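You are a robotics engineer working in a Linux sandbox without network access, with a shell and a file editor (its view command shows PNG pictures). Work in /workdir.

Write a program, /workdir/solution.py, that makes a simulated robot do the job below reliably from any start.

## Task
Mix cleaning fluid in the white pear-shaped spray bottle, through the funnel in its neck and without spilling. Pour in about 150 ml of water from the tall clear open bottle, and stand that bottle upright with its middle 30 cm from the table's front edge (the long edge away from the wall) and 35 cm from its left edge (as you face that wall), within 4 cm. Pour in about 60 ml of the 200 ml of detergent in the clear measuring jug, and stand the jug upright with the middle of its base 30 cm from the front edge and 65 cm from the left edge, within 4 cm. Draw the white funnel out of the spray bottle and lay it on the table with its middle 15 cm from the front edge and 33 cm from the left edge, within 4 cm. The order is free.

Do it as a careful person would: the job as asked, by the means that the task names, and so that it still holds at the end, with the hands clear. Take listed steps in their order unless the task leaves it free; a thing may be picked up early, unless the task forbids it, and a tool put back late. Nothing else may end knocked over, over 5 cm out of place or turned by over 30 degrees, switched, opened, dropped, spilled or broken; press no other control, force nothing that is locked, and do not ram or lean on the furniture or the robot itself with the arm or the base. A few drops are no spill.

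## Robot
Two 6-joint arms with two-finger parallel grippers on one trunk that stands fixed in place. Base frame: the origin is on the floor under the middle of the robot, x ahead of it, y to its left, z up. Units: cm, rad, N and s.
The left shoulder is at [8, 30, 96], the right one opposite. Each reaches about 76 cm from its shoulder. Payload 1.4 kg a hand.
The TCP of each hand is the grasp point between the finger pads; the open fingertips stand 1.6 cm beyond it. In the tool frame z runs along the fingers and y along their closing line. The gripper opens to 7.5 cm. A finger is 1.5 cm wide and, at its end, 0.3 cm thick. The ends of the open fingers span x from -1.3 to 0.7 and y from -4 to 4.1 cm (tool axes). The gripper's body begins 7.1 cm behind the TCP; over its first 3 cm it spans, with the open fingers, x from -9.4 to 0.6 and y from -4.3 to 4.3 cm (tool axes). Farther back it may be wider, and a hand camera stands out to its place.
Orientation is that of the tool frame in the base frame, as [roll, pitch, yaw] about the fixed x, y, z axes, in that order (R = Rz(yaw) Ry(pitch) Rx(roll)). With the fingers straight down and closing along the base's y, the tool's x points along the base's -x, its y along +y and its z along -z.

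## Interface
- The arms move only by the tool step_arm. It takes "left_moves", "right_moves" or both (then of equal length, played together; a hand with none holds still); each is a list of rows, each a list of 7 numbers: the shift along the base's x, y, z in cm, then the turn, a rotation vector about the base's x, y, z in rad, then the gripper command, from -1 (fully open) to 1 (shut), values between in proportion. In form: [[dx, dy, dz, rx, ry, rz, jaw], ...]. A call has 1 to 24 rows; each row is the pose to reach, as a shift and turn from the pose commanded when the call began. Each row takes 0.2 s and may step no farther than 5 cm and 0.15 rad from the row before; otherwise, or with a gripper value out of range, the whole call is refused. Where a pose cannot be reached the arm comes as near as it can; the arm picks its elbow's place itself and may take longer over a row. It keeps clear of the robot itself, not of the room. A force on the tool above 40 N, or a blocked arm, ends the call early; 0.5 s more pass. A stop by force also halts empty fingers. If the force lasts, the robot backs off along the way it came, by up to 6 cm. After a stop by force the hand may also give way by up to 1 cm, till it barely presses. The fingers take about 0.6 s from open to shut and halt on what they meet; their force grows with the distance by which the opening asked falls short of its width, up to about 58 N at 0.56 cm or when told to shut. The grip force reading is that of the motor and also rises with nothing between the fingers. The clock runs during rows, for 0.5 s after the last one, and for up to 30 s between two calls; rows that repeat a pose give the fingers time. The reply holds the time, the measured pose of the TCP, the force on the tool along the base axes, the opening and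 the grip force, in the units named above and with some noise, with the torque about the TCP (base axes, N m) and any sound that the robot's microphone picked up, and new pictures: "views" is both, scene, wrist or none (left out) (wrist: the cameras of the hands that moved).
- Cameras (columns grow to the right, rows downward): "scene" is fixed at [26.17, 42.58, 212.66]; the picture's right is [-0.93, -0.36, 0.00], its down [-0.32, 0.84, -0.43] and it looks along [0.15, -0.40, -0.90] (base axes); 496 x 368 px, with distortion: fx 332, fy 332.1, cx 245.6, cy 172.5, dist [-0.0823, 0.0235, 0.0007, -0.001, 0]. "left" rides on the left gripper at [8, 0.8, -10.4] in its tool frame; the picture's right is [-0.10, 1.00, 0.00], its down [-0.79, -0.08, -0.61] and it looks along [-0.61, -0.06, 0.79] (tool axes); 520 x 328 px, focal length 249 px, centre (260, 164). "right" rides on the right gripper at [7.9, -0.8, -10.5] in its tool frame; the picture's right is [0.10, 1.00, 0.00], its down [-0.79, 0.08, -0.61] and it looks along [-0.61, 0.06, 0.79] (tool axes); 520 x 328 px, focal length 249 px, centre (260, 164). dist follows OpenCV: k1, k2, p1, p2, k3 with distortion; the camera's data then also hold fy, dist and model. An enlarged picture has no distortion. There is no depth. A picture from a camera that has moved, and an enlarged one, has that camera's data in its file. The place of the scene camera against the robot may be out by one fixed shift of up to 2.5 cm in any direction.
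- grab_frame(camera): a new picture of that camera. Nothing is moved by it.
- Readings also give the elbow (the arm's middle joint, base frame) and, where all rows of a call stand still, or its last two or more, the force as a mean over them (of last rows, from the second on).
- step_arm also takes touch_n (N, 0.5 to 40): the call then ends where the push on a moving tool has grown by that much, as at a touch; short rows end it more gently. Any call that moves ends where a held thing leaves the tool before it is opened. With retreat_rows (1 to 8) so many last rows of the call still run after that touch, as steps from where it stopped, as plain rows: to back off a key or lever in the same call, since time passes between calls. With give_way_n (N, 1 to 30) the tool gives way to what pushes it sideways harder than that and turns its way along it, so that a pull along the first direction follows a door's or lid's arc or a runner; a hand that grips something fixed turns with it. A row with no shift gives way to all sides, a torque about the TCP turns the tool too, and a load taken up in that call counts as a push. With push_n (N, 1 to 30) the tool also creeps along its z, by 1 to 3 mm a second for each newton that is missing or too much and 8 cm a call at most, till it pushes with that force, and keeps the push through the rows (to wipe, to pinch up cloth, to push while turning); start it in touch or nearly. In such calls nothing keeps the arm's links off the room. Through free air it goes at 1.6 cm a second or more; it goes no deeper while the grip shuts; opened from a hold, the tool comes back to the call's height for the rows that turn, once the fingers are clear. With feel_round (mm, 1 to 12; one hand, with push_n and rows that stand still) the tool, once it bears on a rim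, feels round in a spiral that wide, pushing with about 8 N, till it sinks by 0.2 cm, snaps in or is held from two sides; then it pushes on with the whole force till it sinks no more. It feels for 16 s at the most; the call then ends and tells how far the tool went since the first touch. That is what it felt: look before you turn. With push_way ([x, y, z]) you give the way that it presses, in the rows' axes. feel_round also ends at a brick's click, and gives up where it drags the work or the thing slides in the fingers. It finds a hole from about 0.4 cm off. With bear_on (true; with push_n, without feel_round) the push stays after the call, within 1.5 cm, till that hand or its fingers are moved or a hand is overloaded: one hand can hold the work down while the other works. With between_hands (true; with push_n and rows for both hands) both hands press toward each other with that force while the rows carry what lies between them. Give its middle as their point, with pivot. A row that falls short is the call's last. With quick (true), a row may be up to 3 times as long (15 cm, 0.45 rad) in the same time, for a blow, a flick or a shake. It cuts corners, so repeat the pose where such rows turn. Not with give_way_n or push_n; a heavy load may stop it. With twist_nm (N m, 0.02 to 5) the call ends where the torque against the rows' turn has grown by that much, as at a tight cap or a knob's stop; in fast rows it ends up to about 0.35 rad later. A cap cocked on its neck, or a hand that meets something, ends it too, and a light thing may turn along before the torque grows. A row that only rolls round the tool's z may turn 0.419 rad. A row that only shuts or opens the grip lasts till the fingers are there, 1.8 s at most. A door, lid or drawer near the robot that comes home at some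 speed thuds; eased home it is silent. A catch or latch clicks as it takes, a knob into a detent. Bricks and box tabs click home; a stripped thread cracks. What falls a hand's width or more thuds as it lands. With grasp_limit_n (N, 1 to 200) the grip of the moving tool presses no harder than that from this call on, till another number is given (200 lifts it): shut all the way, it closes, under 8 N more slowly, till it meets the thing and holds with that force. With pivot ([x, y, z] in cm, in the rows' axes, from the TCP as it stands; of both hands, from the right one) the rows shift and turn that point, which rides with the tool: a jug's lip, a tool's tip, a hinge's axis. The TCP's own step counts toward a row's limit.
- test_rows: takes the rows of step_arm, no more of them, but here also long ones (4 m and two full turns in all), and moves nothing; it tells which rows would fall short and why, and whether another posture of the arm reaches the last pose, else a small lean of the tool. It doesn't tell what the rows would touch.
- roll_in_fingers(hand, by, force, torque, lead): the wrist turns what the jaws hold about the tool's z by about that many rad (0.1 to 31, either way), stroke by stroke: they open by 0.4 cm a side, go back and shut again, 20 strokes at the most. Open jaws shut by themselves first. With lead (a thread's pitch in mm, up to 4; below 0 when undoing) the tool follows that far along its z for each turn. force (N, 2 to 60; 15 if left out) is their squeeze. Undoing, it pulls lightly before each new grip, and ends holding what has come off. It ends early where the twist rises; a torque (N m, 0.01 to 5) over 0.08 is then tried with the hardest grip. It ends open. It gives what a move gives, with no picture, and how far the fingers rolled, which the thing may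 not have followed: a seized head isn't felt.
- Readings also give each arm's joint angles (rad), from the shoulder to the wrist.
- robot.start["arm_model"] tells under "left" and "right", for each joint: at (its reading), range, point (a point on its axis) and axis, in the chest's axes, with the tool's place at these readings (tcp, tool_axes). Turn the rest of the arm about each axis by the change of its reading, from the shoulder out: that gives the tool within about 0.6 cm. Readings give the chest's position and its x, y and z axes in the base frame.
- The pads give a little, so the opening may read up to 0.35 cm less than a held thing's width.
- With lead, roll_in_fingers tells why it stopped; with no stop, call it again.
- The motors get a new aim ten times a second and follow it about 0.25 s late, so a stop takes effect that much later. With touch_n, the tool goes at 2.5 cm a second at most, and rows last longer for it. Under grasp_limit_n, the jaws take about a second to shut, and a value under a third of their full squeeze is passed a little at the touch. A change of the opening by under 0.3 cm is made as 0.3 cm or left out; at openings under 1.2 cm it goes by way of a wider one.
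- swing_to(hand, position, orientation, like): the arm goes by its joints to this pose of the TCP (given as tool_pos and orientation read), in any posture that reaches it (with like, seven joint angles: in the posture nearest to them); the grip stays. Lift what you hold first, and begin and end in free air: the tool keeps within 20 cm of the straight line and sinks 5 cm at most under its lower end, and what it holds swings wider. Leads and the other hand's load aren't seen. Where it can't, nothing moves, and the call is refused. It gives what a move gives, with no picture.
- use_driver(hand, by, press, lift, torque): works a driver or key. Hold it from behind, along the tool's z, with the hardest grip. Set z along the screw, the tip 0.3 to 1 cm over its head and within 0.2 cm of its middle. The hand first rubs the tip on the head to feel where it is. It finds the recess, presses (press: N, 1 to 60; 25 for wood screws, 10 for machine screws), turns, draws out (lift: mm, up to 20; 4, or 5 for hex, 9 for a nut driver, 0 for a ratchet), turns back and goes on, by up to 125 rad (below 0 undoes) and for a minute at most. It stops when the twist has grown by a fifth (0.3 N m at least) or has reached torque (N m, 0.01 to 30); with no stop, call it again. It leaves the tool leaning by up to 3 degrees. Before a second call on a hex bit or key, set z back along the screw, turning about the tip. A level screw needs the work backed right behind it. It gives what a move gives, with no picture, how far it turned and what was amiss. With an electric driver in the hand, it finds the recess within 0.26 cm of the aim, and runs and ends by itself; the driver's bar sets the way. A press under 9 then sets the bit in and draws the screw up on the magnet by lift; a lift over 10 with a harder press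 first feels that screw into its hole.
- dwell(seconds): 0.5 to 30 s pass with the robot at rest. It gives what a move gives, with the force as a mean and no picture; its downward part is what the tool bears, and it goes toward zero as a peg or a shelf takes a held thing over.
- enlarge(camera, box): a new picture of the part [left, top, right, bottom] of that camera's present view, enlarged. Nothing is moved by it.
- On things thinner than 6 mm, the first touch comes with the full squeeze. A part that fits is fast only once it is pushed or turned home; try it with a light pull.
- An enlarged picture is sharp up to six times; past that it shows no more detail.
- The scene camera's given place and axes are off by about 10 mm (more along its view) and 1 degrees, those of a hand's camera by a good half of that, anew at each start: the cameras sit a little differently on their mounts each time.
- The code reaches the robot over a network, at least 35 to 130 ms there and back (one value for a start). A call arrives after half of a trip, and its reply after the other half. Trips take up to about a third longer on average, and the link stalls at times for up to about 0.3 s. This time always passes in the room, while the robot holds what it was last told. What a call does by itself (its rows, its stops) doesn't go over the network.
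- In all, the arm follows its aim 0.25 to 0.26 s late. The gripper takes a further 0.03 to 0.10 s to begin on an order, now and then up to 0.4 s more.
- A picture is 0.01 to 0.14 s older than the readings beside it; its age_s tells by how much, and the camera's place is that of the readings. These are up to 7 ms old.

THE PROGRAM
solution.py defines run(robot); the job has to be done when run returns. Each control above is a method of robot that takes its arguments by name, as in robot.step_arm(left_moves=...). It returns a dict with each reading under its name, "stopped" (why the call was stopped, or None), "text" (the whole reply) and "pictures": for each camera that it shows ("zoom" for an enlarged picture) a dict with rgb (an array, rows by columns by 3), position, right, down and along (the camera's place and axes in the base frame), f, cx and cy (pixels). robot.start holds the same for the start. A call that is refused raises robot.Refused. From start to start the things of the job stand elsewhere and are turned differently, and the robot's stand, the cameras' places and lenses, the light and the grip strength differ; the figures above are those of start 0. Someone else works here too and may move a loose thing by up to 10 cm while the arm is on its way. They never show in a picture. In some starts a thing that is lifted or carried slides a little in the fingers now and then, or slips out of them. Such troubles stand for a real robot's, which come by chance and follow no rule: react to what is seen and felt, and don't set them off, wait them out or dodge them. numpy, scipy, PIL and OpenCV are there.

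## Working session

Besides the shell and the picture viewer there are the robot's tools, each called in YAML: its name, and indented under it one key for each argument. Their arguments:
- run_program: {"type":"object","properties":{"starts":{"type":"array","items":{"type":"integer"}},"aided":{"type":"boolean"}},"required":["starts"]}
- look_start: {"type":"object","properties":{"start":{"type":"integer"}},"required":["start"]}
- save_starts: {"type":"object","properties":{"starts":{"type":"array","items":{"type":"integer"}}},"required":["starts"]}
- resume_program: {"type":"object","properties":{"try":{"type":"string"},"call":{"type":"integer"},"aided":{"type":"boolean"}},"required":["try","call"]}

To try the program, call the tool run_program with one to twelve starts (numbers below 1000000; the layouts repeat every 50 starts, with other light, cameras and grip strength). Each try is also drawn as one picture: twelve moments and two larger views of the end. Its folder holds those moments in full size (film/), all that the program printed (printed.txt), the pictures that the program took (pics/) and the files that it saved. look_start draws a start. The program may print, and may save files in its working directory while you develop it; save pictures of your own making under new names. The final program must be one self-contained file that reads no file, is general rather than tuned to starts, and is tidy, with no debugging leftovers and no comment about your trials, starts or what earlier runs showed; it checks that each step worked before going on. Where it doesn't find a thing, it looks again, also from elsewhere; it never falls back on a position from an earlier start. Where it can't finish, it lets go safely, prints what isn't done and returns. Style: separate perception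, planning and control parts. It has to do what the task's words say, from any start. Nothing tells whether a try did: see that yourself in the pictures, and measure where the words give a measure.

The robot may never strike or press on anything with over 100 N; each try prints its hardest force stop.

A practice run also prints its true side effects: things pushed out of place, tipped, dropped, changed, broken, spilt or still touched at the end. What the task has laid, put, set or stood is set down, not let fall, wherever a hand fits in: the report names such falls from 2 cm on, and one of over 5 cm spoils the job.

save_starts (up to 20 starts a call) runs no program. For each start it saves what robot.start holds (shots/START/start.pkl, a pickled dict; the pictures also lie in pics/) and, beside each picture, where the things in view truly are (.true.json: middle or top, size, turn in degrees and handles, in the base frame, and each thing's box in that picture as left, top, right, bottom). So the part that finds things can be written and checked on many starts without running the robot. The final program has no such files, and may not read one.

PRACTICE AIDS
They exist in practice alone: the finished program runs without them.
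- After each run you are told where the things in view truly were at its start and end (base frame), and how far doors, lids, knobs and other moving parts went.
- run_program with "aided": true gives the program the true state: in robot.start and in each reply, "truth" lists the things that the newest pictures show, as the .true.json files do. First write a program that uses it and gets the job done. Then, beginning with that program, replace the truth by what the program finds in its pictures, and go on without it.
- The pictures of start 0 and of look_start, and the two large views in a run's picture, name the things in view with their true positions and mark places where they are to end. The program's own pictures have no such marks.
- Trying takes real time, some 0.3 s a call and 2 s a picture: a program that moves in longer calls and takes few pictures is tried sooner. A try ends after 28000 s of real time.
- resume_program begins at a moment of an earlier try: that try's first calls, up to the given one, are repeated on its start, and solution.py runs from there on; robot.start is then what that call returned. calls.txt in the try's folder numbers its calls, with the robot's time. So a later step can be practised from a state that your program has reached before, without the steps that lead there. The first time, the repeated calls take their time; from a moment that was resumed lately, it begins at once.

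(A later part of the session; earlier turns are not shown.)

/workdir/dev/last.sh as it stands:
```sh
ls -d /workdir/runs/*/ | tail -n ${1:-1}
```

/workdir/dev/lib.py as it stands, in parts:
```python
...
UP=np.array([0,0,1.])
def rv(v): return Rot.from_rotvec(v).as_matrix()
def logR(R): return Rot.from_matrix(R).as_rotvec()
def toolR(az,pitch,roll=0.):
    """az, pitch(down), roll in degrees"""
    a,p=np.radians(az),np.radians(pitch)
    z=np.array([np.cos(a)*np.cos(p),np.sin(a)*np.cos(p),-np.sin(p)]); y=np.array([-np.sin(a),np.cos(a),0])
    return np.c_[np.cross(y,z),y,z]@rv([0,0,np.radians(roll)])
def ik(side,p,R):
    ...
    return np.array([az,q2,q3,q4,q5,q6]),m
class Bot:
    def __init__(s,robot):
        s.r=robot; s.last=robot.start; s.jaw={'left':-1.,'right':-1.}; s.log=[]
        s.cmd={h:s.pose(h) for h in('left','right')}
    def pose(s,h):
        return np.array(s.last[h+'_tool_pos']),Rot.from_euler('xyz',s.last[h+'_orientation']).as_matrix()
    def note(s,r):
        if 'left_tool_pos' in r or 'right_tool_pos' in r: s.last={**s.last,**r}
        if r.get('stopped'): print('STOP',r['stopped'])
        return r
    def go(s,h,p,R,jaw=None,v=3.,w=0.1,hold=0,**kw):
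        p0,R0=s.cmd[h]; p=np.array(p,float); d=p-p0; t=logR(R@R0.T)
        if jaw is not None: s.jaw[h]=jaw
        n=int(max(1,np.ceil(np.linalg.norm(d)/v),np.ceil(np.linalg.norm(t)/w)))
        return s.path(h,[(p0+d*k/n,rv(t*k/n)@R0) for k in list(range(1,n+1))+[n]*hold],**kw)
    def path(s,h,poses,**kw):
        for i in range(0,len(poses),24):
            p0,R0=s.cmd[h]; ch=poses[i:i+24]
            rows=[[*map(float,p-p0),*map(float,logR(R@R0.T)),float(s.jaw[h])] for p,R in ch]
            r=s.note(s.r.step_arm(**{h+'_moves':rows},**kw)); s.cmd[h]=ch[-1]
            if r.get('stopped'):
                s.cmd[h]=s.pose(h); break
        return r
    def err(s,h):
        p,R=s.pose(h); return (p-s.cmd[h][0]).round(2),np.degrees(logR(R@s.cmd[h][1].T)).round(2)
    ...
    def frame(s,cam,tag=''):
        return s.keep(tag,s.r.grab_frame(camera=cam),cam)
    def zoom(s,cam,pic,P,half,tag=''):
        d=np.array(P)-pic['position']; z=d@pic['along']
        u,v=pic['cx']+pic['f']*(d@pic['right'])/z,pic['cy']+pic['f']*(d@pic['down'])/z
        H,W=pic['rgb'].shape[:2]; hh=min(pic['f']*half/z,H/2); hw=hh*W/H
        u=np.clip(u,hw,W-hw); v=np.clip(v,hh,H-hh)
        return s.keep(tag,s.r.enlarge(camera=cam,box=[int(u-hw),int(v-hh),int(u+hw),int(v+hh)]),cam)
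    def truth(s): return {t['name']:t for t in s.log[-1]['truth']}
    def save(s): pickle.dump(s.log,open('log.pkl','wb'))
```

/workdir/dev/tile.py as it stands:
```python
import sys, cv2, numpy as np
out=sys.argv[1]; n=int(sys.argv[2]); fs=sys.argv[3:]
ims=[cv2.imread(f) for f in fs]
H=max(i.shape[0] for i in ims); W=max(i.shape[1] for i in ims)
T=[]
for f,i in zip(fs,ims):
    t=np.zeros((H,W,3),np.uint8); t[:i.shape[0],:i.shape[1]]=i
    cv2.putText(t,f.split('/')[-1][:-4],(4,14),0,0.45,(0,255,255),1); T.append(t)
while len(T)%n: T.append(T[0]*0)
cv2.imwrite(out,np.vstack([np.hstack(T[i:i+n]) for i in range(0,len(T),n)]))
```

run_program:
  starts: [0]
  aided: true

```text
start 0: the program ran to its end; ended at 49 s after 46 calls; force stops 0; side effects: spilled 107 ml or g; something was spilt; picture: runs/005_start0/film.png
truly, at the start (base frame, cm): water bottle middle [56.7, 21.1, 103.4], turned -176.0 degrees; spray bottle middle [56.2, -2.4, 100.2], turned 94.0 degrees; brown table top [74.5, -15.0, 92.0], turned -90.0 degrees; measuring jug middle [51.1, -31.1, 99.2], turned -97.0 degrees; funnel middle [56.3, -3.3, 109.4], turned 94.0 degrees; spray head middle [65.3, -42.0, 93.5], turned to -0.0 degrees (shut 0.0, open 360.0)
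truly, at the end (base frame, cm): water bottle middle [56.6, 20.8, 103.4], turned -177.0 degrees; spray bottle middle [56.4, -1.5, 100.2], turned 92.0 degrees; brown table top [74.5, -15.0, 92.0], turned -90.0 degrees; measuring jug middle [51.1, -31.1, 99.2], turned -97.0 degrees; funnel middle [56.5, -2.5, 109.4], turned 92.0 degrees; paper tissue middle [87.4, 22.9, 96.9], its own corners [[85.9, 28.6, 101.4], [85.9, 28.6, 92.4], [93.4, 23.2, 92.4], [93.4, 23.2, 101.4]], 7% lying open; mesh cup middle [88.8, 24.7, 97.6], turned -90.0 degrees; spray head middle [65.3, -42.0, 93.5], turned to -0.0 degrees (shut 0.0, open 360.0); paper tissue middle [90.7, 24.1, 101.1], its own corners [[86.5, 27.5, 92.4], [84.1, 25.0, 97.4], [95.4, 20.1, 109.4], [94.7, 28.5, 108.9]], 51% lying open; paper tissue middle [90.7, 24.5, 101.4], its own corners [[86.1, 27.5, 92.4], [84.2, 25.3, 97.7], [96.0, 20.8, 109.9], [94.3, 29.0, 109.6]], 51% lying open
truly, parts that move: spray head turns from 0 (shut) to 360 (open) degrees: -0 at the start, -0 to -0 on the way, -0 at the end
0, 0.0], [0.0, 1.0, 0.0], [0.0, 0.0, 1.0]]
{'name': 'water bottle', 'centre': [56.7, 20.7, 103.5], 'size': [5.8, 5.8, 22.9], 'yaw': -176.0, 'tilt': 2, 'foot_top_z': [92.0, 115.1]}
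(array([-0.35,  0.04, -3.73]), array([0.93, 5.29, 0.1 ]))
{'name': 'water bottle', 'centre': [56.4, 20.7, 103.6], 'size': [5.8, 5.8, 22.9], 'yaw': -176.0, 'tilt': 6, 'foot_top_z': [91.8, 115.4]} [ 57.04  21.02 104.77]
45 (array([-0.29,  0.12, -5.87]), array([ 1.34,  8.84, -0.02])) [-0.7, 0.7, -6.1] [-0.22, 0.09, 0.04] [] {'name': 'water bottle', 'centre': [62.3, 11.4, 105.5], 'size': [5.8, 5.8, 22.9], 'yaw': 168.0, 'tilt': 46, 'foot_top_z': [95.4, 115.6]} [ 62.36  10.46 105.99]
65 (array([ 0.07, -0.06, -5.72]), array([ 1.67,  8.35, -0.05])) [4.5, -1.2, -4.2] [-0.23, 0.17, 0.02] [] {'name': 'water bottle', 'centre': [61.8, 9.3, 109.7], 'size': [5.8, 5.8, 22.9], 'yaw': 164.0, 'tilt': 66, 'foot_top_z': [102.2, 117.3]} [ 61.71   8.   109.5 ]
72 (array([ 0.16, -0.1 , -5.9 ]), array([1.46, 8.73, 0.17])) [-0.8, 0.5, -6.8] [-0.22, 0.01, -0.06] [] {'name': 'water bottle', 'centre': [62.0, 9.5, 111.1], 'size': [5.8, 5.8, 22.9], 'yaw': 163.0, 'tilt': 73, 'foot_top_z': [104.7, 117.6]} [ 61.89   8.18 110.59]
76 (array([ 0.22, -0.09, -5.94]), array([1.88, 8.54, 0.18])) [-1.1, 0.7, -6.1] [-0.23, 0.05, -0.02] [] {'name': 'water bottle', 'centre': [62.1, 9.6, 112.0], 'size': [5.8, 5.8, 22.9], 'yaw': 162.0, 'tilt': 77, 'foot_top_z': [106.3, 117.7]} [ 61.98   8.25 111.28]
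80 (array([ 0.31, -0.07, -6.01]), array([1.87, 8.7 , 0.27])) [0.1, 0.9, -7.2] [-0.28, -0.01, 0.03] [] {'name': 'water bottle', 'centre': [62.2, 9.7, 112.8], 'size': [5.8, 5.8, 22.9], 'yaw': 161.0, 'tilt': 81, 'foot_top_z': [107.9, 117.8]} [ 62.08   8.28 111.95]
83 (array([ 0.38, -0.06, -5.97]), array([1.97, 8.56, 0.18])) [3.5, -1.2, -5.2] [-0.18, 0.08, 0.03] [] {'name': 'water bottle', 'centre': [62.3, 9.6, 113.6], 'size': [5.8, 5.8, 22.9], 'yaw': 161.0, 'tilt': 84, 'foot_top_z': [109.2, 117.9]} [ 62.14   8.27 112.55]
86 (array([ 0.45, -0.11, -5.11]), array([1.65, 7.33, 0.01])) [-1.1, 2.0, -6.0] [-0.18, 0.03, 0.02] [] {'name': 'water bottle', 'centre': [62.3, 9.5, 115.2], 'size': [5.8, 5.8, 22.9], 'yaw': 160.0, 'tilt': 87, 'foot_top_z': [111.4, 119.0]} [ 62.18   8.18 113.96]
88 (array([ 0.47, -0.09, -4.75]), array([1.88, 6.69, 0.15])) [3.5, -1.7, -3.1] [-0.16, 0.0, 0.0] [] {'name': 'water bottle', 'centre': [62.3, 9.5, 116.0], 'size': [5.8, 5.8, 22.9], 'yaw': 159.0, 'tilt': 90, 'foot_top_z': [112.6, 119.4]} [ 62.18   8.15 114.69]
```

```bash
cd /workdir && d=$(sh dev/last.sh); python3 dev/tile.py dev/m.png 4 $(ls $d/pics/*left.png | tail -n +2); python3 dev/tile.py dev/m2.png 4 $(ls $d/pics/*zoom.png)
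```

```text
(no output)
```

View /workdir/dev/m.png

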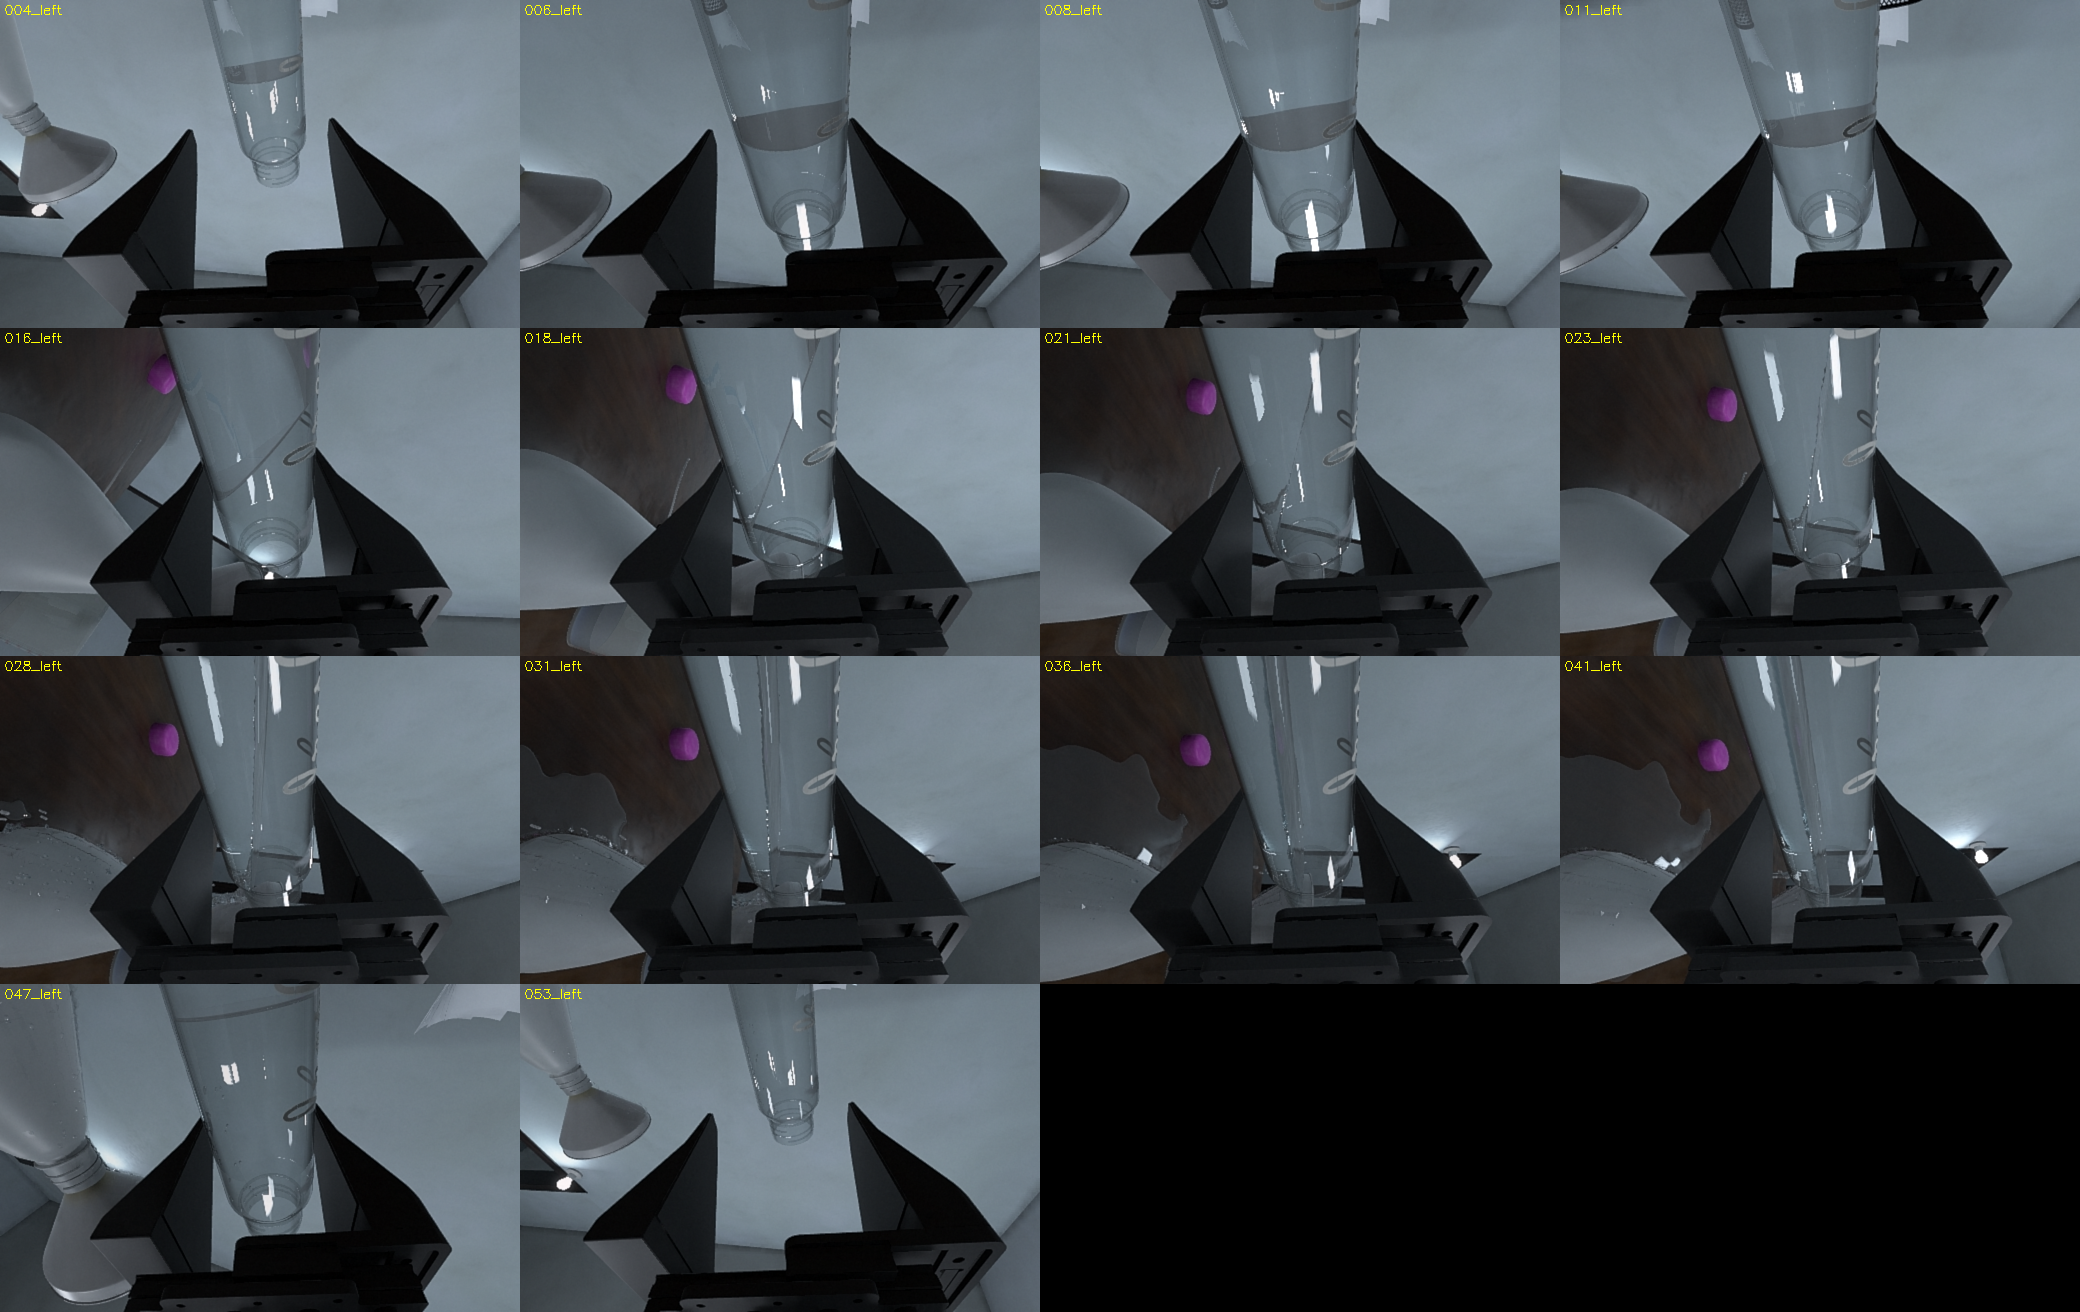

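View /workdir/dev/m2.png

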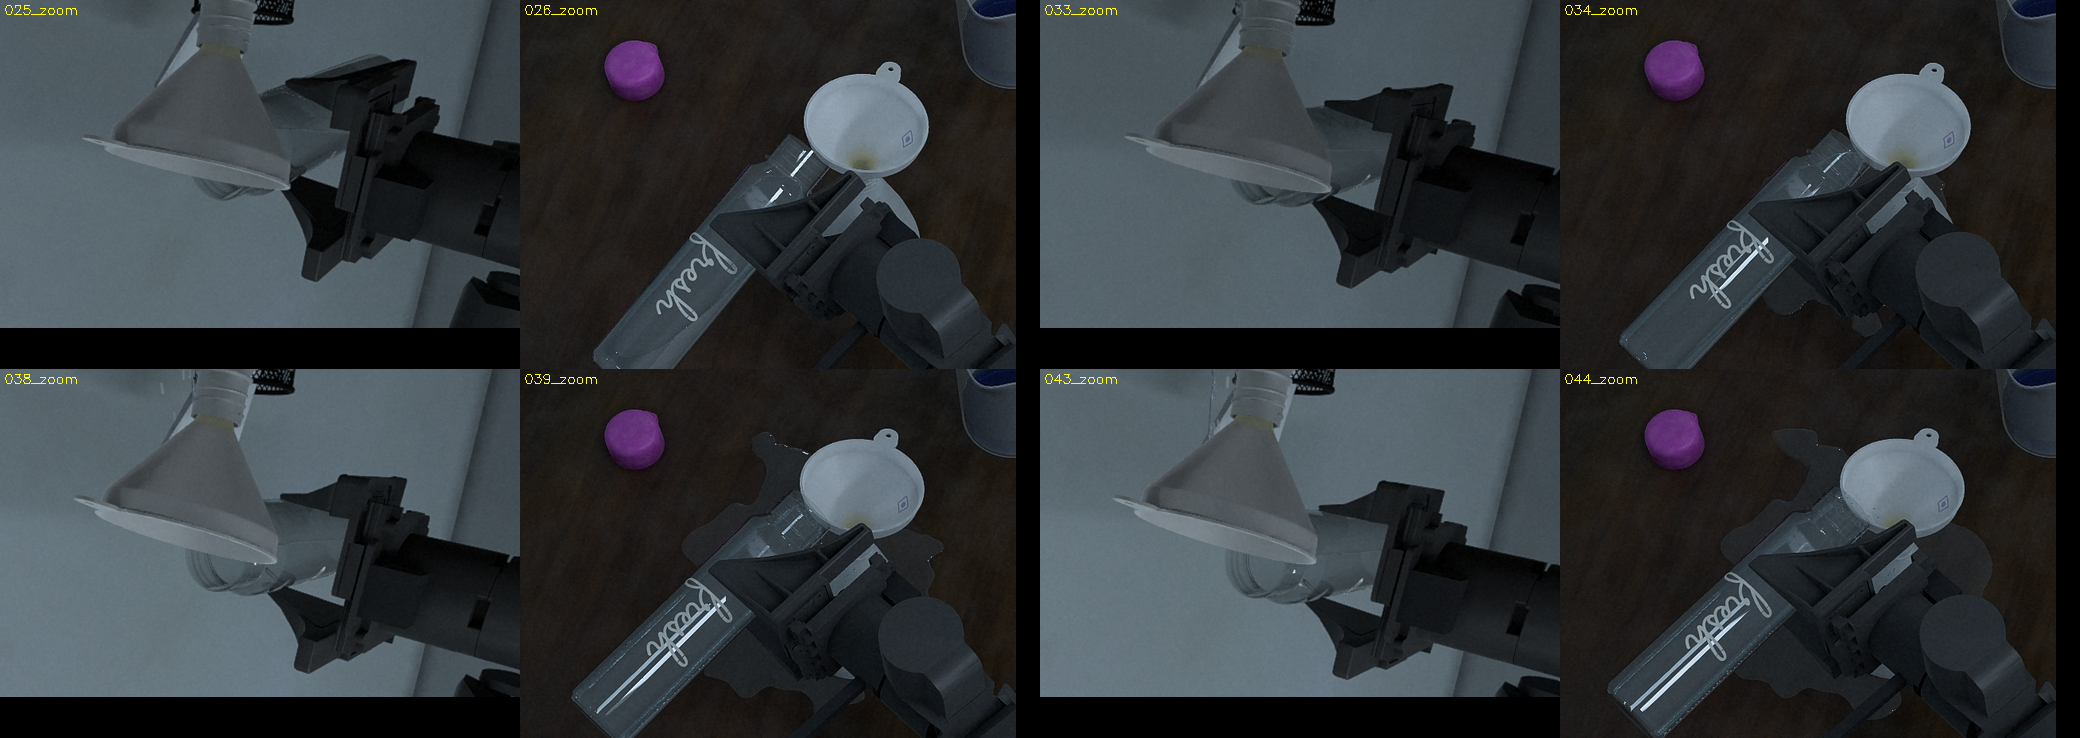

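```bash
cd /workdir && python3 - <<'E'
s=open('dev/lib.py').read()
s=s.replace("class Bot:",'''def fk(side,q):
    az,q2,q3,q4,q5,q6=q
    P1=np.array([6,30 if side=='left' else -30,96.]); e=np.array([np.cos(az),np.sin(az),0]); n=np.array([-e[1],e[0],0])
    d=lambda a:np.sin(a)*e+np.cos(a)*UP
    P2=P1+2*e; P3=P2+26.4*d(q2); P4=P3+25.23*d(q2+q3-0.24); u=d(q2+q3+q4); P5=P4+7.4*u
    x0=np.cross(n,u); z=np.cos(q5)*u+np.sin(q5)*n; x=rv(z*q6)@x0
    return P5+16.62*z+4.4*x,np.c_[x,np.cross(z,x),z],np.array([P1,P2,P3,P4,P5,P5]),np.array([UP,n,n,n,-x0,z])
def torque(side,q,com):
    p,R,P,A=fk(side,q)
    return (A*np.cross(p+R@com-P,-UP)).sum(1)/100
KP=np.array([80,80,80,20,10,10.])
class Bot:''')
s=s.replace("        if r.get('stopped'):\n                s.cmd","        if r.get('stopped'):\n                s.cmd")
s=s.replace('''            p0,R0=s.cmd[h]; ch=poses[i:i+24]
            rows=[[*map(float,p-p0),*map(float,logR(R@R0.T)),float(s.jaw[h])] for p,R in ch]
            r=s.note(s.r.step_arm(**{h+'_moves':rows},**kw)); s.cmd[h]=ch[-1]
            if r.get('stopped'):
                s.cmd[h]=s.pose(h); break
''','''            p0,R0=s.raw[h]; ch=poses[i:i+24]; rw=raws[i:i+24]
            rows=[[*map(float,p-p0),*map(float,logR(R@R0.T)),float(s.jaw[h])] for p,R in rw]
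            r=s.note(s.r.step_arm(**{h+'_moves':rows},**kw)); s.cmd[h]=ch[-1]; s.raw[h]=rw[-1]
            s.moves.append(dict(h=h,raw=s.raw[h],cmd=s.cmd[h],pose=s.pose(h),F=r[h+'_ft_force'],M=r[h+'_moment'],mf=r.get(h+'_mean force'),W=s.W[h],t=r['t'],w=r[h+'_gripper_width']))
            if r.get('stopped'):
                s.raw[h]=s.cmd[h]=s.pose(h); break
''')
s=s.replace("    def path(s,h,poses,**kw):\n",'''    def comp(s,h,p,R,W):
        if W==0: return p,R
        q,m=ik(h,p,R); return fk(h,q-W*torque(h,q,s.com[h])/KP)[:2]
    def defl(s,h):
        q=ik(h,*s.pose(h))[0]; return q-ik(h,*s.raw[h])[0],torque(h,q,s.com[h])
    def path(s,h,poses,W=None,**kw):
        W0=s.W[h]; W=W0 if W is None else W; s.W[h]=W
        raws=[s.comp(h,p,R,W0+(W-W0)*(k+1)/len(poses)) for k,(p,R) in enumerate(poses)]
''')
s=s.replace("for h in('left','right')}\n","for h in('left','right')}; s.raw=dict(s.cmd); s.moves=[]; s.W={'left':0,'right':0}; s.com={'left':np.zeros(3),'right':np.zeros(3)}\n")
s=s.replace("pickle.dump(s.log,open('log.pkl','wb'))","pickle.dump(s.log,open('log.pkl','wb')); pickle.dump(s.moves,open('moves.pkl','wb'))")
s+='''    def tr(s,n):
        t=s.truth().get(n); return t and (t['centre'],t.get('yaw'),t.get('tilt'),t.get('foot_top_z'),t.get('handles'))
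'''
open('dev/lib.py','w').write(s)
E
cat > solution.py <<'E'
import sys; sys.path.insert(0,'/workdir/dev')
from lib import *
np.set_printoptions(precision=2,suppress=True,linewidth=200)
def run(robot):
    b=Bot(robot)
    T={t['name']:t for t in robot.start['truth']}
    W,S,J=[np.array(T[n]['centre']) for n in('water bottle','spray bottle','measuring jug')]
    sc=robot.start['pictures']['scene']
    az=np.degrees(np.arctan2(W[1]-30,W[0]-6)); R=toolR(az,0)
    G=np.array([W[0],W[1],104.5])+0.7*R[:,2]
    b.go('left',G-14*R[:,2]+[0,0,2],toolR(az,10),hold=1)
    for dz in(4,0,-2,0,4,0): b.go('left',G-9*R[:,2]+[0,0,2+dz],R,v=1,hold=3)
    b.go('left',G-7*R[:,2],R,hold=2)
    b.go('left',G,R,v=1.5,hold=2)
    r=b.go('left',G,R,jaw=1.,hold=3); b.com['left']=np.array([4,0,-0.7])
    b.go('left',G+[0,0,1],R,v=0.2,W=6.)
    for P,RR in((G+[0,0,6],R),(np.array([60,25,120]),toolR(0,0,45)),(np.array([45,25,112]),toolR(40,0,0))):
        b.go('left',P,RR)
        for dz in(3,0,-3,0,3,0,-3,0): b.go('left',P+[0,0,dz],RR,v=1,hold=3)
    b.go('left',G+[0,0,3],R,v=2); b.go('left',G,R,v=0.5);b.go('left',G,R,hold=6,W=0); b.go('left',G,R,jaw=-1.,hold=3); b.go('left',G-12*R[:,2],R)
    b.go('left',[38,22,122],toolR(-40,25))
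    j=T['measuring jug']; H=np.array(j['handles'][0]); R=toolR(j['yaw']+90,15); G=H+[0,0,1.5]+0.3*R[:,2]
    h='right'
    b.go(h,G-10*R[:,2],R,jaw=0.,hold=2); b.frame(h)
    b.go(h,G,R,v=1.5,hold=2); b.frame(h); b.zoom('scene',sc,J,14)
    r=b.go(h,G,R,jaw=1.,hold=3); b.frame(h); print(r[h+'_gripper_width'],r[h+'_grip_force'],b.tr('measuring jug'))
    b.com[h]=R.T@(J-G-[0,0,4])*1.1
    b.go(h,G+[0,0,1],R,v=0.2,W=3.)
    for dz in(5,8,5,2,5): b.go(h,G+[0,0,dz],R,v=1,hold=3)
    b.frame(h); print(b.err(h),b.tr('measuring jug'))
    robot.dwell(seconds=20)
    b.frame(h); print(b.err(h),b.tr('measuring jug'))
    ax=toolR(j['yaw']+90,0)[:,2]
    for t in(30,55,62,66,70,72,74):
        b.go(h,G+[0,0,20],rv(-ax*np.radians(t))@R,w=0.05 if t<60 else 0.01,hold=8)
        b.zoom('scene',sc,G+[0,0,10],14); print(t,b.err(h),b.tr('measuring jug'))
        if t in(55,70,74): b.frame(h)
    b.go(h,G+[0,0,5],R,w=0.06);b.frame(h); print(b.err(h),b.tr('measuring jug'))
    b.go(h,G,R,v=0.5);b.go(h,G,R,hold=6,W=0); b.go(h,G,R,jaw=0.,hold=3); b.go(h,G-10*R[:,2],R)
    b.save()
E
```

```text
(no output)
```

run_program:
  starts: [0]
  aided: true

```text
start 0: the program ran to its end; ended at 163 s after 83 calls; force stops 0; side effects: spilled 116 ml or g; something was spilt; picture: runs/006_start0/film.png
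truly, at the start (base frame, cm): water bottle middle [56.7, 21.1, 103.4], turned -176.0 degrees; spray bottle middle [56.2, -2.4, 100.2], turned 94.0 degrees; brown table top [74.5, -15.0, 92.0], turned -90.0 degrees; measuring jug middle [51.1, -31.1, 99.2], turned -97.0 degrees; funnel middle [56.3, -3.3, 109.4], turned 94.0 degrees; spray head middle [65.3, -42.0, 93.5], turned to -0.0 degrees (shut 0.0, open 360.0)
truly, at the end (base frame, cm): water bottle middle [56.9, 21.4, 103.4], turned -177.0 degrees; spray bottle middle [56.2, -2.4, 100.2], turned 94.0 degrees; brown table top [74.5, -15.0, 92.0], turned -90.0 degrees; measuring jug middle [52.5, -31.1, 99.2], turned -94.0 degrees; funnel middle [56.3, -3.3, 109.4], turned 94.0 degrees; spray head middle [65.3, -42.0, 93.5], turned to -0.0 degrees (shut 0.0, open 360.0); spray head collar middle [68.1, -39.6, 93.8], turned 130.0 degrees; spray nozzle middle [67.7, -46.2, 93.0], turned to 90.0 degrees (shut 0.0, open 180.0); spray head trigger middle [69.6, -43.3, 93.4], turned to -0.0 degrees (shut 0.0, open 20.0)
truly, parts that move: spray head turns from 0 (shut) to 360 (open) degrees: -0 at the start, -0 to -0 on the way, -0 at the end; spray head trigger turns from 0 (shut) to 20 (open) degrees: -0 at the start, -0 to -0 on the way, -0 at the end; spray nozzle turns from 0 (shut) to 180 (open) degrees: 90 at the start, 90 to 90 on the way, 90 at the end; dip tube turns from 0 (shut) to 60 (open) degrees: -0.6 at the start, -0.6 to -0.6 on the way, -0.6 at the end
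0.96 58.4 ([51.9, -31.0, 99.4], -92.0, 2, [91.9, 107.0], [[51.6, -39.0, 100.4]])
(array([-0.47,  0.03, -1.83]), array([ 0.9 ,  3.06, -0.34])) ([51.4, -31.1, 102.0], -93.0, 5, [93.9, 110.1], [[51.0, -39.1, 103.1]])
(array([-0.47,  0.03, -1.83]), array([ 0.9 ,  3.06, -0.34])) ([51.5, -31.0, 102.2], -93.0, 5, [94.1, 110.3], [[51.1, -39.0, 103.3]])
30 (array([-0.49, -0.05, -1.21]), array([0.02, 2.32, 0.1 ])) ([50.8, -32.8, 113.8], -88.0, 34, [102.4, 125.2], [[51.1, -39.1, 118.8]])
55 (array([ 0.02, -0.16, -1.48]), array([-0.24,  3.71,  0.07])) ([50.7, -35.5, 111.3], -77.0, 60, [99.3, 123.3], [[51.7, -39.0, 118.5]])
62 (array([ 0.05, -0.03, -1.4 ]), array([0.1 , 3.2 , 0.06])) ([50.7, -36.2, 111.1], -73.0, 67, [99.3, 122.8], [[51.9, -38.9, 118.6]])
66 (array([ 0.04, -0.04, -1.32]), array([-0.02,  3.45,  0.06])) ([50.6, -36.8, 111.0], -67.0, 71, [99.5, 122.5], [[51.9, -38.9, 118.7]])
70 (array([ 0.13, -0.08, -1.08]), array([-0.12,  2.73,  0.13])) ([50.7, -37.3, 111.1], -63.0, 75, [99.9, 122.3], [[52.0, -38.9, 118.9]])
72 (array([ 0.13, -0.06, -1.1 ]), array([-0.19,  3.08,  0.29])) ([50.7, -37.5, 111.0], -58.0, 77, [100.0, 122.1], [[52.0, -38.8, 118.9]])
74 (array([ 0.11, -0.07, -0.63]), array([-0.23,  2.03, -0.05])) ([50.8, -37.9, 111.5], -57.0, 79, [100.7, 122.3], [[52.0, -38.9, 119.4]])
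(array([-0.2 ,  0.16,  0.27]), array([ 0.27,  0.6 , -0.07])) ([52.0, -30.7, 103.6], -94.0, 4, [95.8, 111.5], [[51.4, -38.7, 104.8]])
```

```bash
cd /workdir && d=$(sh dev/last.sh); python3 dev/tile.py dev/m.png 4 $(ls $d/pics/*right.png | tail -n +2 | head -8) $(ls $d/pics/*zoom.png); cat > /tmp/a.py <<E
import sys; sys.path.insert(0,'/workdir/dev')
from lib import *
np.set_printoptions(precision=2,suppress=True,linewidth=200)
for m in pickle.load(open('$d/moves.pkl','rb'))[:40]:
    h=m['h']; q=ik(h,*m['pose'])[0]; dq=q-ik(h,*m['raw'])[0]; t=torque(h,q,np.array([4,0,-.7]))
    print(m['W'],(dq*1000).round().astype(int),(t*100).round().astype(int),m['mf'],(m['pose'][0]-m['cmd'][0])[2].round(2))
E
python3 /tmp/a.py
```

```text
0 [ 6 -2 -9  7 -4 -9] [ 0 35 46 22  0  0] None 0.38
0 [ 0 -7 11  9  2 -2] [ 0 40 48 23  0  0] [-3.81, 0.73, -1.85] -0.49
0 [-1 -7 -9 11  5 -2] [ 0 41 46 23  0  0] [0.17, -0.01, 3.19] 0.46
0 [-2 -5 -7 10  6 -1] [ 0 41 45 23  0  0] [0.89, -0.13, 2.78] 0.31
0 [-2  2 12 -8  6 -1] [ 0 40 46 23  0  0] [0.1, 0.02, -2.97] -0.47
0 [ 1  4 12 -8  2 -2] [ 0 40 48 23  0  0] [-0.46, 0.03, -2.75] -0.58
0 [-3 -9 -9 13  6 -2] [ 0 40 46 23  0  0] [-0.29, 0.51, 2.56] 0.46
0 [-2 -7  2 10  7 -1] [ 0 42 45 23  0  0] [-1.62, 0.23, 1.06] -0.02
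0 [ -4 -10  13   1  10  -1] [ 0 49 45 23  0  0] [-4.0, 0.03, -0.29] -0.09
0 [ 1 -8 10 -2  0 -1] [ 0 49 45 23  0  0] [-3.24, 0.32, 0.22] 0.01
6.0 [ 1 32 33 62  2 -2] [ 0 50 46 23  0  0] None 0.48
6.0 [ 1 30 38 66  4 -2] [ 0 49 48 23  0  0] None 0.34
6.0 [ 1 34 34 69  3 -2] [ 0 49 48 23  0  0] [-0.97, 0.16, -6.66] 0.3
6.0 [ 2 11 13 92  3 -2] [ 0 49 48 24  0  0] [-0.62, -0.18, -0.36] 1.87
6.0 [ 1 12 13 95  5 -2] [ 0 49 47 24  0  0] [-0.22, -0.06, -0.65] 1.72
6.0 [ 1 32 35 70  3 -2] [ 0 49 48 23  0  0] [-0.19, -0.15, -6.88] 0.31
6.0 [ 0 36 32 69  4 -2] [ 0 50 48 23  0  0] [-0.36, 0.57, -6.86] 0.3
6.0 [ 1 11 13 93  3 -2] [ 0 49 48 24  0  0] [0.24, -0.07, -0.16] 1.85
6.0 [-1 10 14 92  6 -2] [ 0 49 47 24  0  0] [-0.04, 0.06, -0.16] 1.81
6.0 [ 1 31 37 70  2 -2] [ 0 49 48 23  0  0] [-0.73, 0.24, -7.19] 0.26
6.0 [  4   6  37  63   1 -42] [ 0 50 47 22  0 -6] None 1.6
6.0 [  4   8  36  60  -1 -41] [ 0 50 47 22  0 -6] [-5.16, 1.6, -7.1] 1.62
6.0 [  3  18  11  87   0 -40] [ 0 50 47 22  0 -6] [1.45, 0.04, -0.4] 1.64
6.0 [  1  16  11  85   4 -39] [ 0 50 47 22  0 -6] [1.22, 0.26, -0.56] 1.84
6.0 [  3  18  36  58   1 -41] [ 0 50 47 22  0 -6] [-2.86, 0.79, -6.44] 1.14
6.0 [  4   7  37  56   1 -41] [ 0 50 47 22  0 -6] [-5.03, 1.08, -7.09] 1.67
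6.0 [  3  17  15  85   1 -40] [ 0 50 47 22  0 -6] [1.93, -0.16, -0.65] 1.58
6.0 [  1  16  15  82   3 -39] [ 0 50 47 22  0 -6] [0.72, 0.0, -0.7] 1.7
6.0 [  2  18  37  57   2 -39] [ 0 50 47 22  0 -6] [-2.97, 1.08, -6.7] 1.12
6.0 [ 4 21  8 43  5  3] [ 0 34 37 13  0  0] None 0.82
6.0 [ 5 21 31 24  4  3] [ 0 34 38 13  0  0] [-0.04, 0.61, -6.42] 0.23
6.0 [ 2  6  8 46  6  3] [ 0 34 38 13  0  0] [-0.08, 0.21, -0.56] 1.29
6.0 [ 2  7  8 46  9  4] [ 0 34 37 13  0  0] [-0.29, 0.1, -0.93] 1.2
6.0 [ 2 19 28 29  7  3] [ 0 34 37 13  0  0] [0.35, -0.12, -5.67] 0.32
6.0 [ 3 26 26 28  6  2] [ 0 34 38 13  0  0] [0.27, 0.22, -6.36] 0.2
6.0 [ 1  6  7 48  8  3] [ 0 34 38 13  0  0] [0.45, 0.59, -0.59] 1.32
6.0 [-1  6  9 45 10  3] [ 0 34 37 13  0  0] [0.62, -0.01, -0.87] 1.24
6.0 [ 1 22 29 24  9  3] [ 0 34 37 13  0  0] [-0.7, 0.15, -6.51] 0.23
6.0 [-2 11 37 87  6  7] [ 0 49 47 23  0  0] None 0.79
6.0 [-3  4  8 61  7  7] [ 0 50 46 24  0  0] None 3.06
```

View /workdir/dev/m.png

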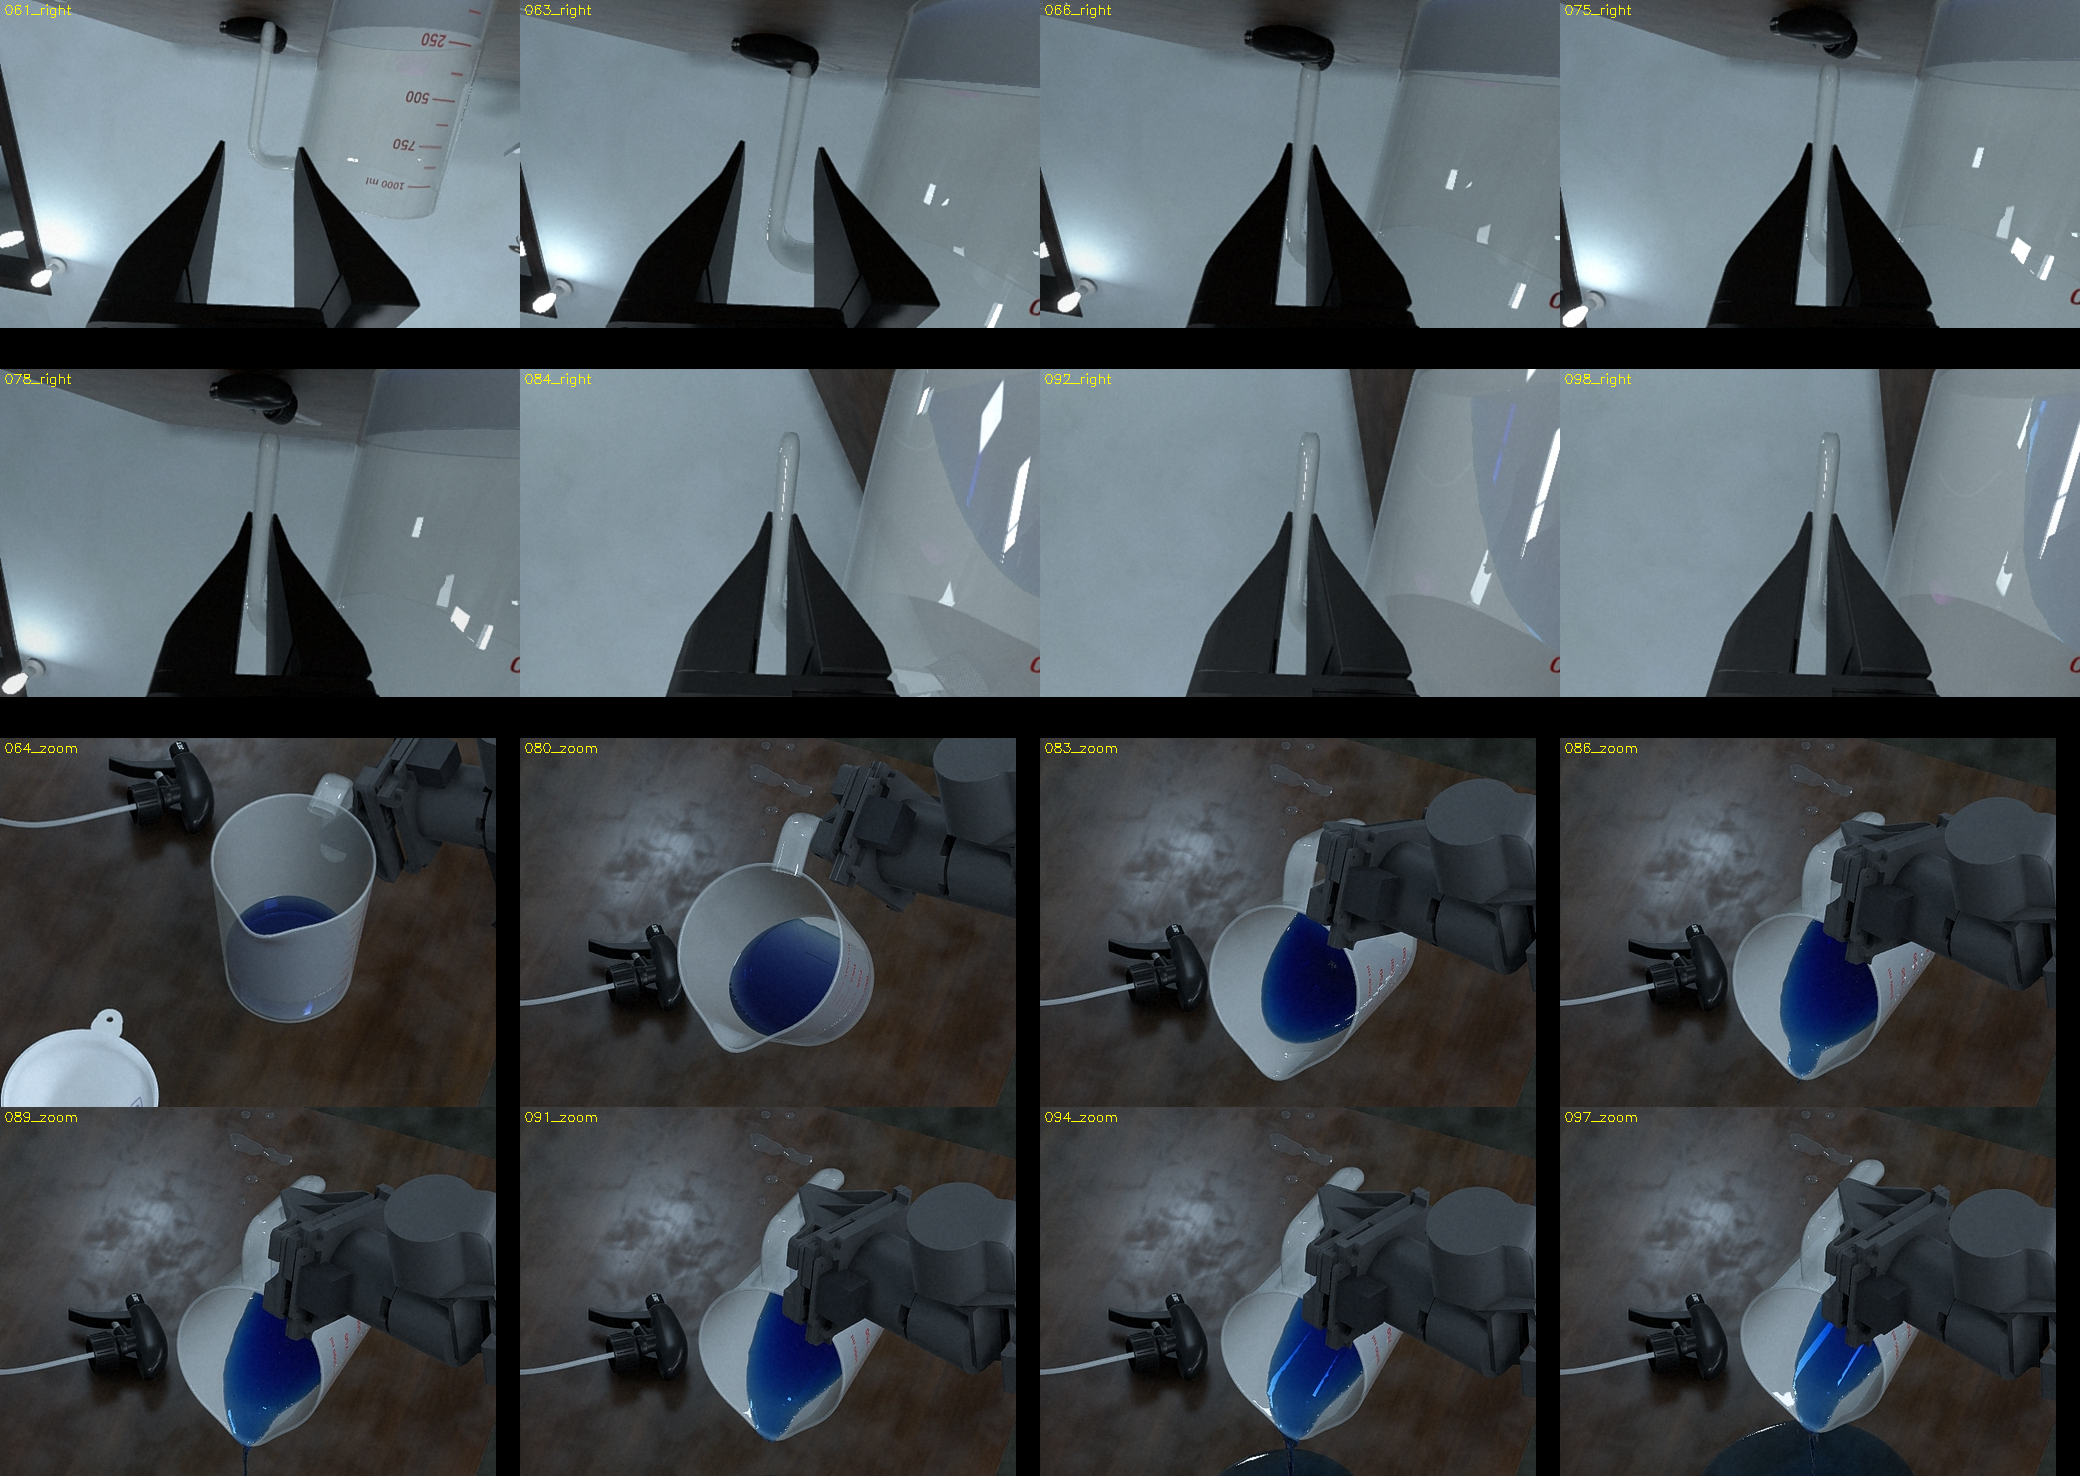

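```bash
cd /workdir && sed -i 's/KP=np.array(\[80,80,80,20/KP=np.array([80,80,80,10/' dev/lib.py && cat > solution.py <<'E'
import sys,time; sys.path.insert(0,'/workdir/dev')
from lib import *
np.set_printoptions(precision=2,suppress=True,linewidth=200)
def dither(b,h,n=4,amp=0.05):
    q0=ik(h,*b.cmd[h])[0]; out=[]
    for k in range(2*n):
        s=1 if k%2 else -1
        r=b.path(h,[fk(h,q0+np.eye(6)[3]*amp*s*f)[:2] for f in(.4,.8,1,.8,.55,.3,.12,0)])
        dq,t=b.defl(h); out.append((dq[3]*1000,(r[h+'_joint angles'][4]-ik(h,*b.raw[h])[0][3])*1000))
    out=np.array(out); print('dither',out[:,0].round(1),out.mean(0),t[3].round(3))
def run(robot):
    t0=time.time()
    b=Bot(robot)
    T={t['name']:t for t in robot.start['truth']}
    W,S,J=[np.array(T[n]['centre']) for n in('water bottle','spray bottle','measuring jug')]
    sc=robot.start['pictures']['scene']
    j=T['measuring jug']; a=np.radians(j['yaw']); A=J-1.35*np.array([np.cos(a),np.sin(a),0]); A[2]=92
    h='right'; az=np.degrees(np.arctan2(A[1]+30,A[0]-6))+25
    def g(A,az,dz=0): 
        R=toolR(az,35); return A-5.85*R[:,1]+[0,0,13.2+dz],R
    G,R=g(A,az)
    b.go(h,[35,-40,116],toolR(0,35),jaw=0.)
    b.go(h,G-6*R[:,2]+[0,0,3],R,hold=2); b.frame(h); dither(b,h)
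    b.go(h,G+[0,0,4],R);b.go(h,G,R,v=1,hold=2); b.frame(h); print(b.err(h))
    r=b.go(h,G,R,jaw=1.,hold=3); b.zoom('scene',sc,J,14); print(r[h+'_gripper_width'],r[h+'_grip_force'],b.tr('measuring jug'))
    b.com[h]=R.T@(A+[0,0,4]-G)
    b.go(h,*g(A,az,0.5),v=0.1,W=3.8); b.go(h,*g(A,az,2.5),v=0.5); b.frame(h); print(b.err(h),b.tr('measuring jug'))
    A2=np.array([50,-27,92])
    b.path(h,[g(A+(A2-A)*f,az-75*f,2.5) for f in np.linspace(0,1,20)]); b.zoom('scene',sc,J,14); print(b.err(h),b.tr('measuring jug'))
    b.go(h,*g(A2,az-75,5)); dither(b,h); dither(b,h)
    G,R=g(A2,az-75); b.go(h,G,R,v=0.5); b.go(h,G,R,hold=5,W=0); b.go(h,G,R,jaw=0.,hold=3); b.go(h,G+[0,0,6],R); b.frame(h); print(b.tr('measuring jug'))
    b.go(h,[35,-40,116],toolR(0,35))
    h='left'; az=-40; R=toolR(az,28); F=np.array([S[0],S[1],114.3]); G=F-4.55*R[:,1]-[0,0,0.3]
    b.go(h,[35,15,122],toolR(az,28),jaw=0.1)
    b.go(h,G-6*R[:,2]+[0,0,2],R,hold=2); b.frame(h)
    b.go(h,G+[0,0,3.5],R);b.go(h,G,R,v=1,hold=2); b.frame(h); print(b.err(h))
    r=b.go(h,G,R,jaw=1.,hold=5,grasp_limit_n=20); b.zoom('scene',sc,F,12); print(r[h+'_gripper_width'],r[h+'_grip_force'],b.tr('funnel'),b.tr('spray bottle'))
    b.go(h,G+[0,0,6.5],R,v=0.7); b.frame(h); print(b.err(h),b.tr('funnel'),b.tr('spray bottle'))
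    Q=rv([0,0,0.3])@rv(-toolR(az,0)[:,2]*np.radians(64)); mid=F-[0,0,4.85]
    G2=np.array([49,12,92+2.6])+Q@(G-mid); R2=Q@R
    b.go(h,[42,6,120],R); b.go(h,G2+[0,0,8],R2); b.go(h,G2+[0,0,0.3],R2,v=0.7,hold=2); b.zoom('scene',sc,G2,14); print(b.err(h),b.tr('funnel'))
    b.go(h,G2+[0,0,0.3],R2,jaw=0.1,hold=3); b.frame(h); print(b.tr('funnel'))
    b.go(h,G2+Q@UP*6,R2,v=1); b.zoom('scene',sc,G2,14); print(b.tr('funnel'))
    robot.dwell(seconds=8); b.frame(h); print(b.tr('funnel'))
    b.save(); print(time.time()-t0)
E
```

```text
(no output)
```

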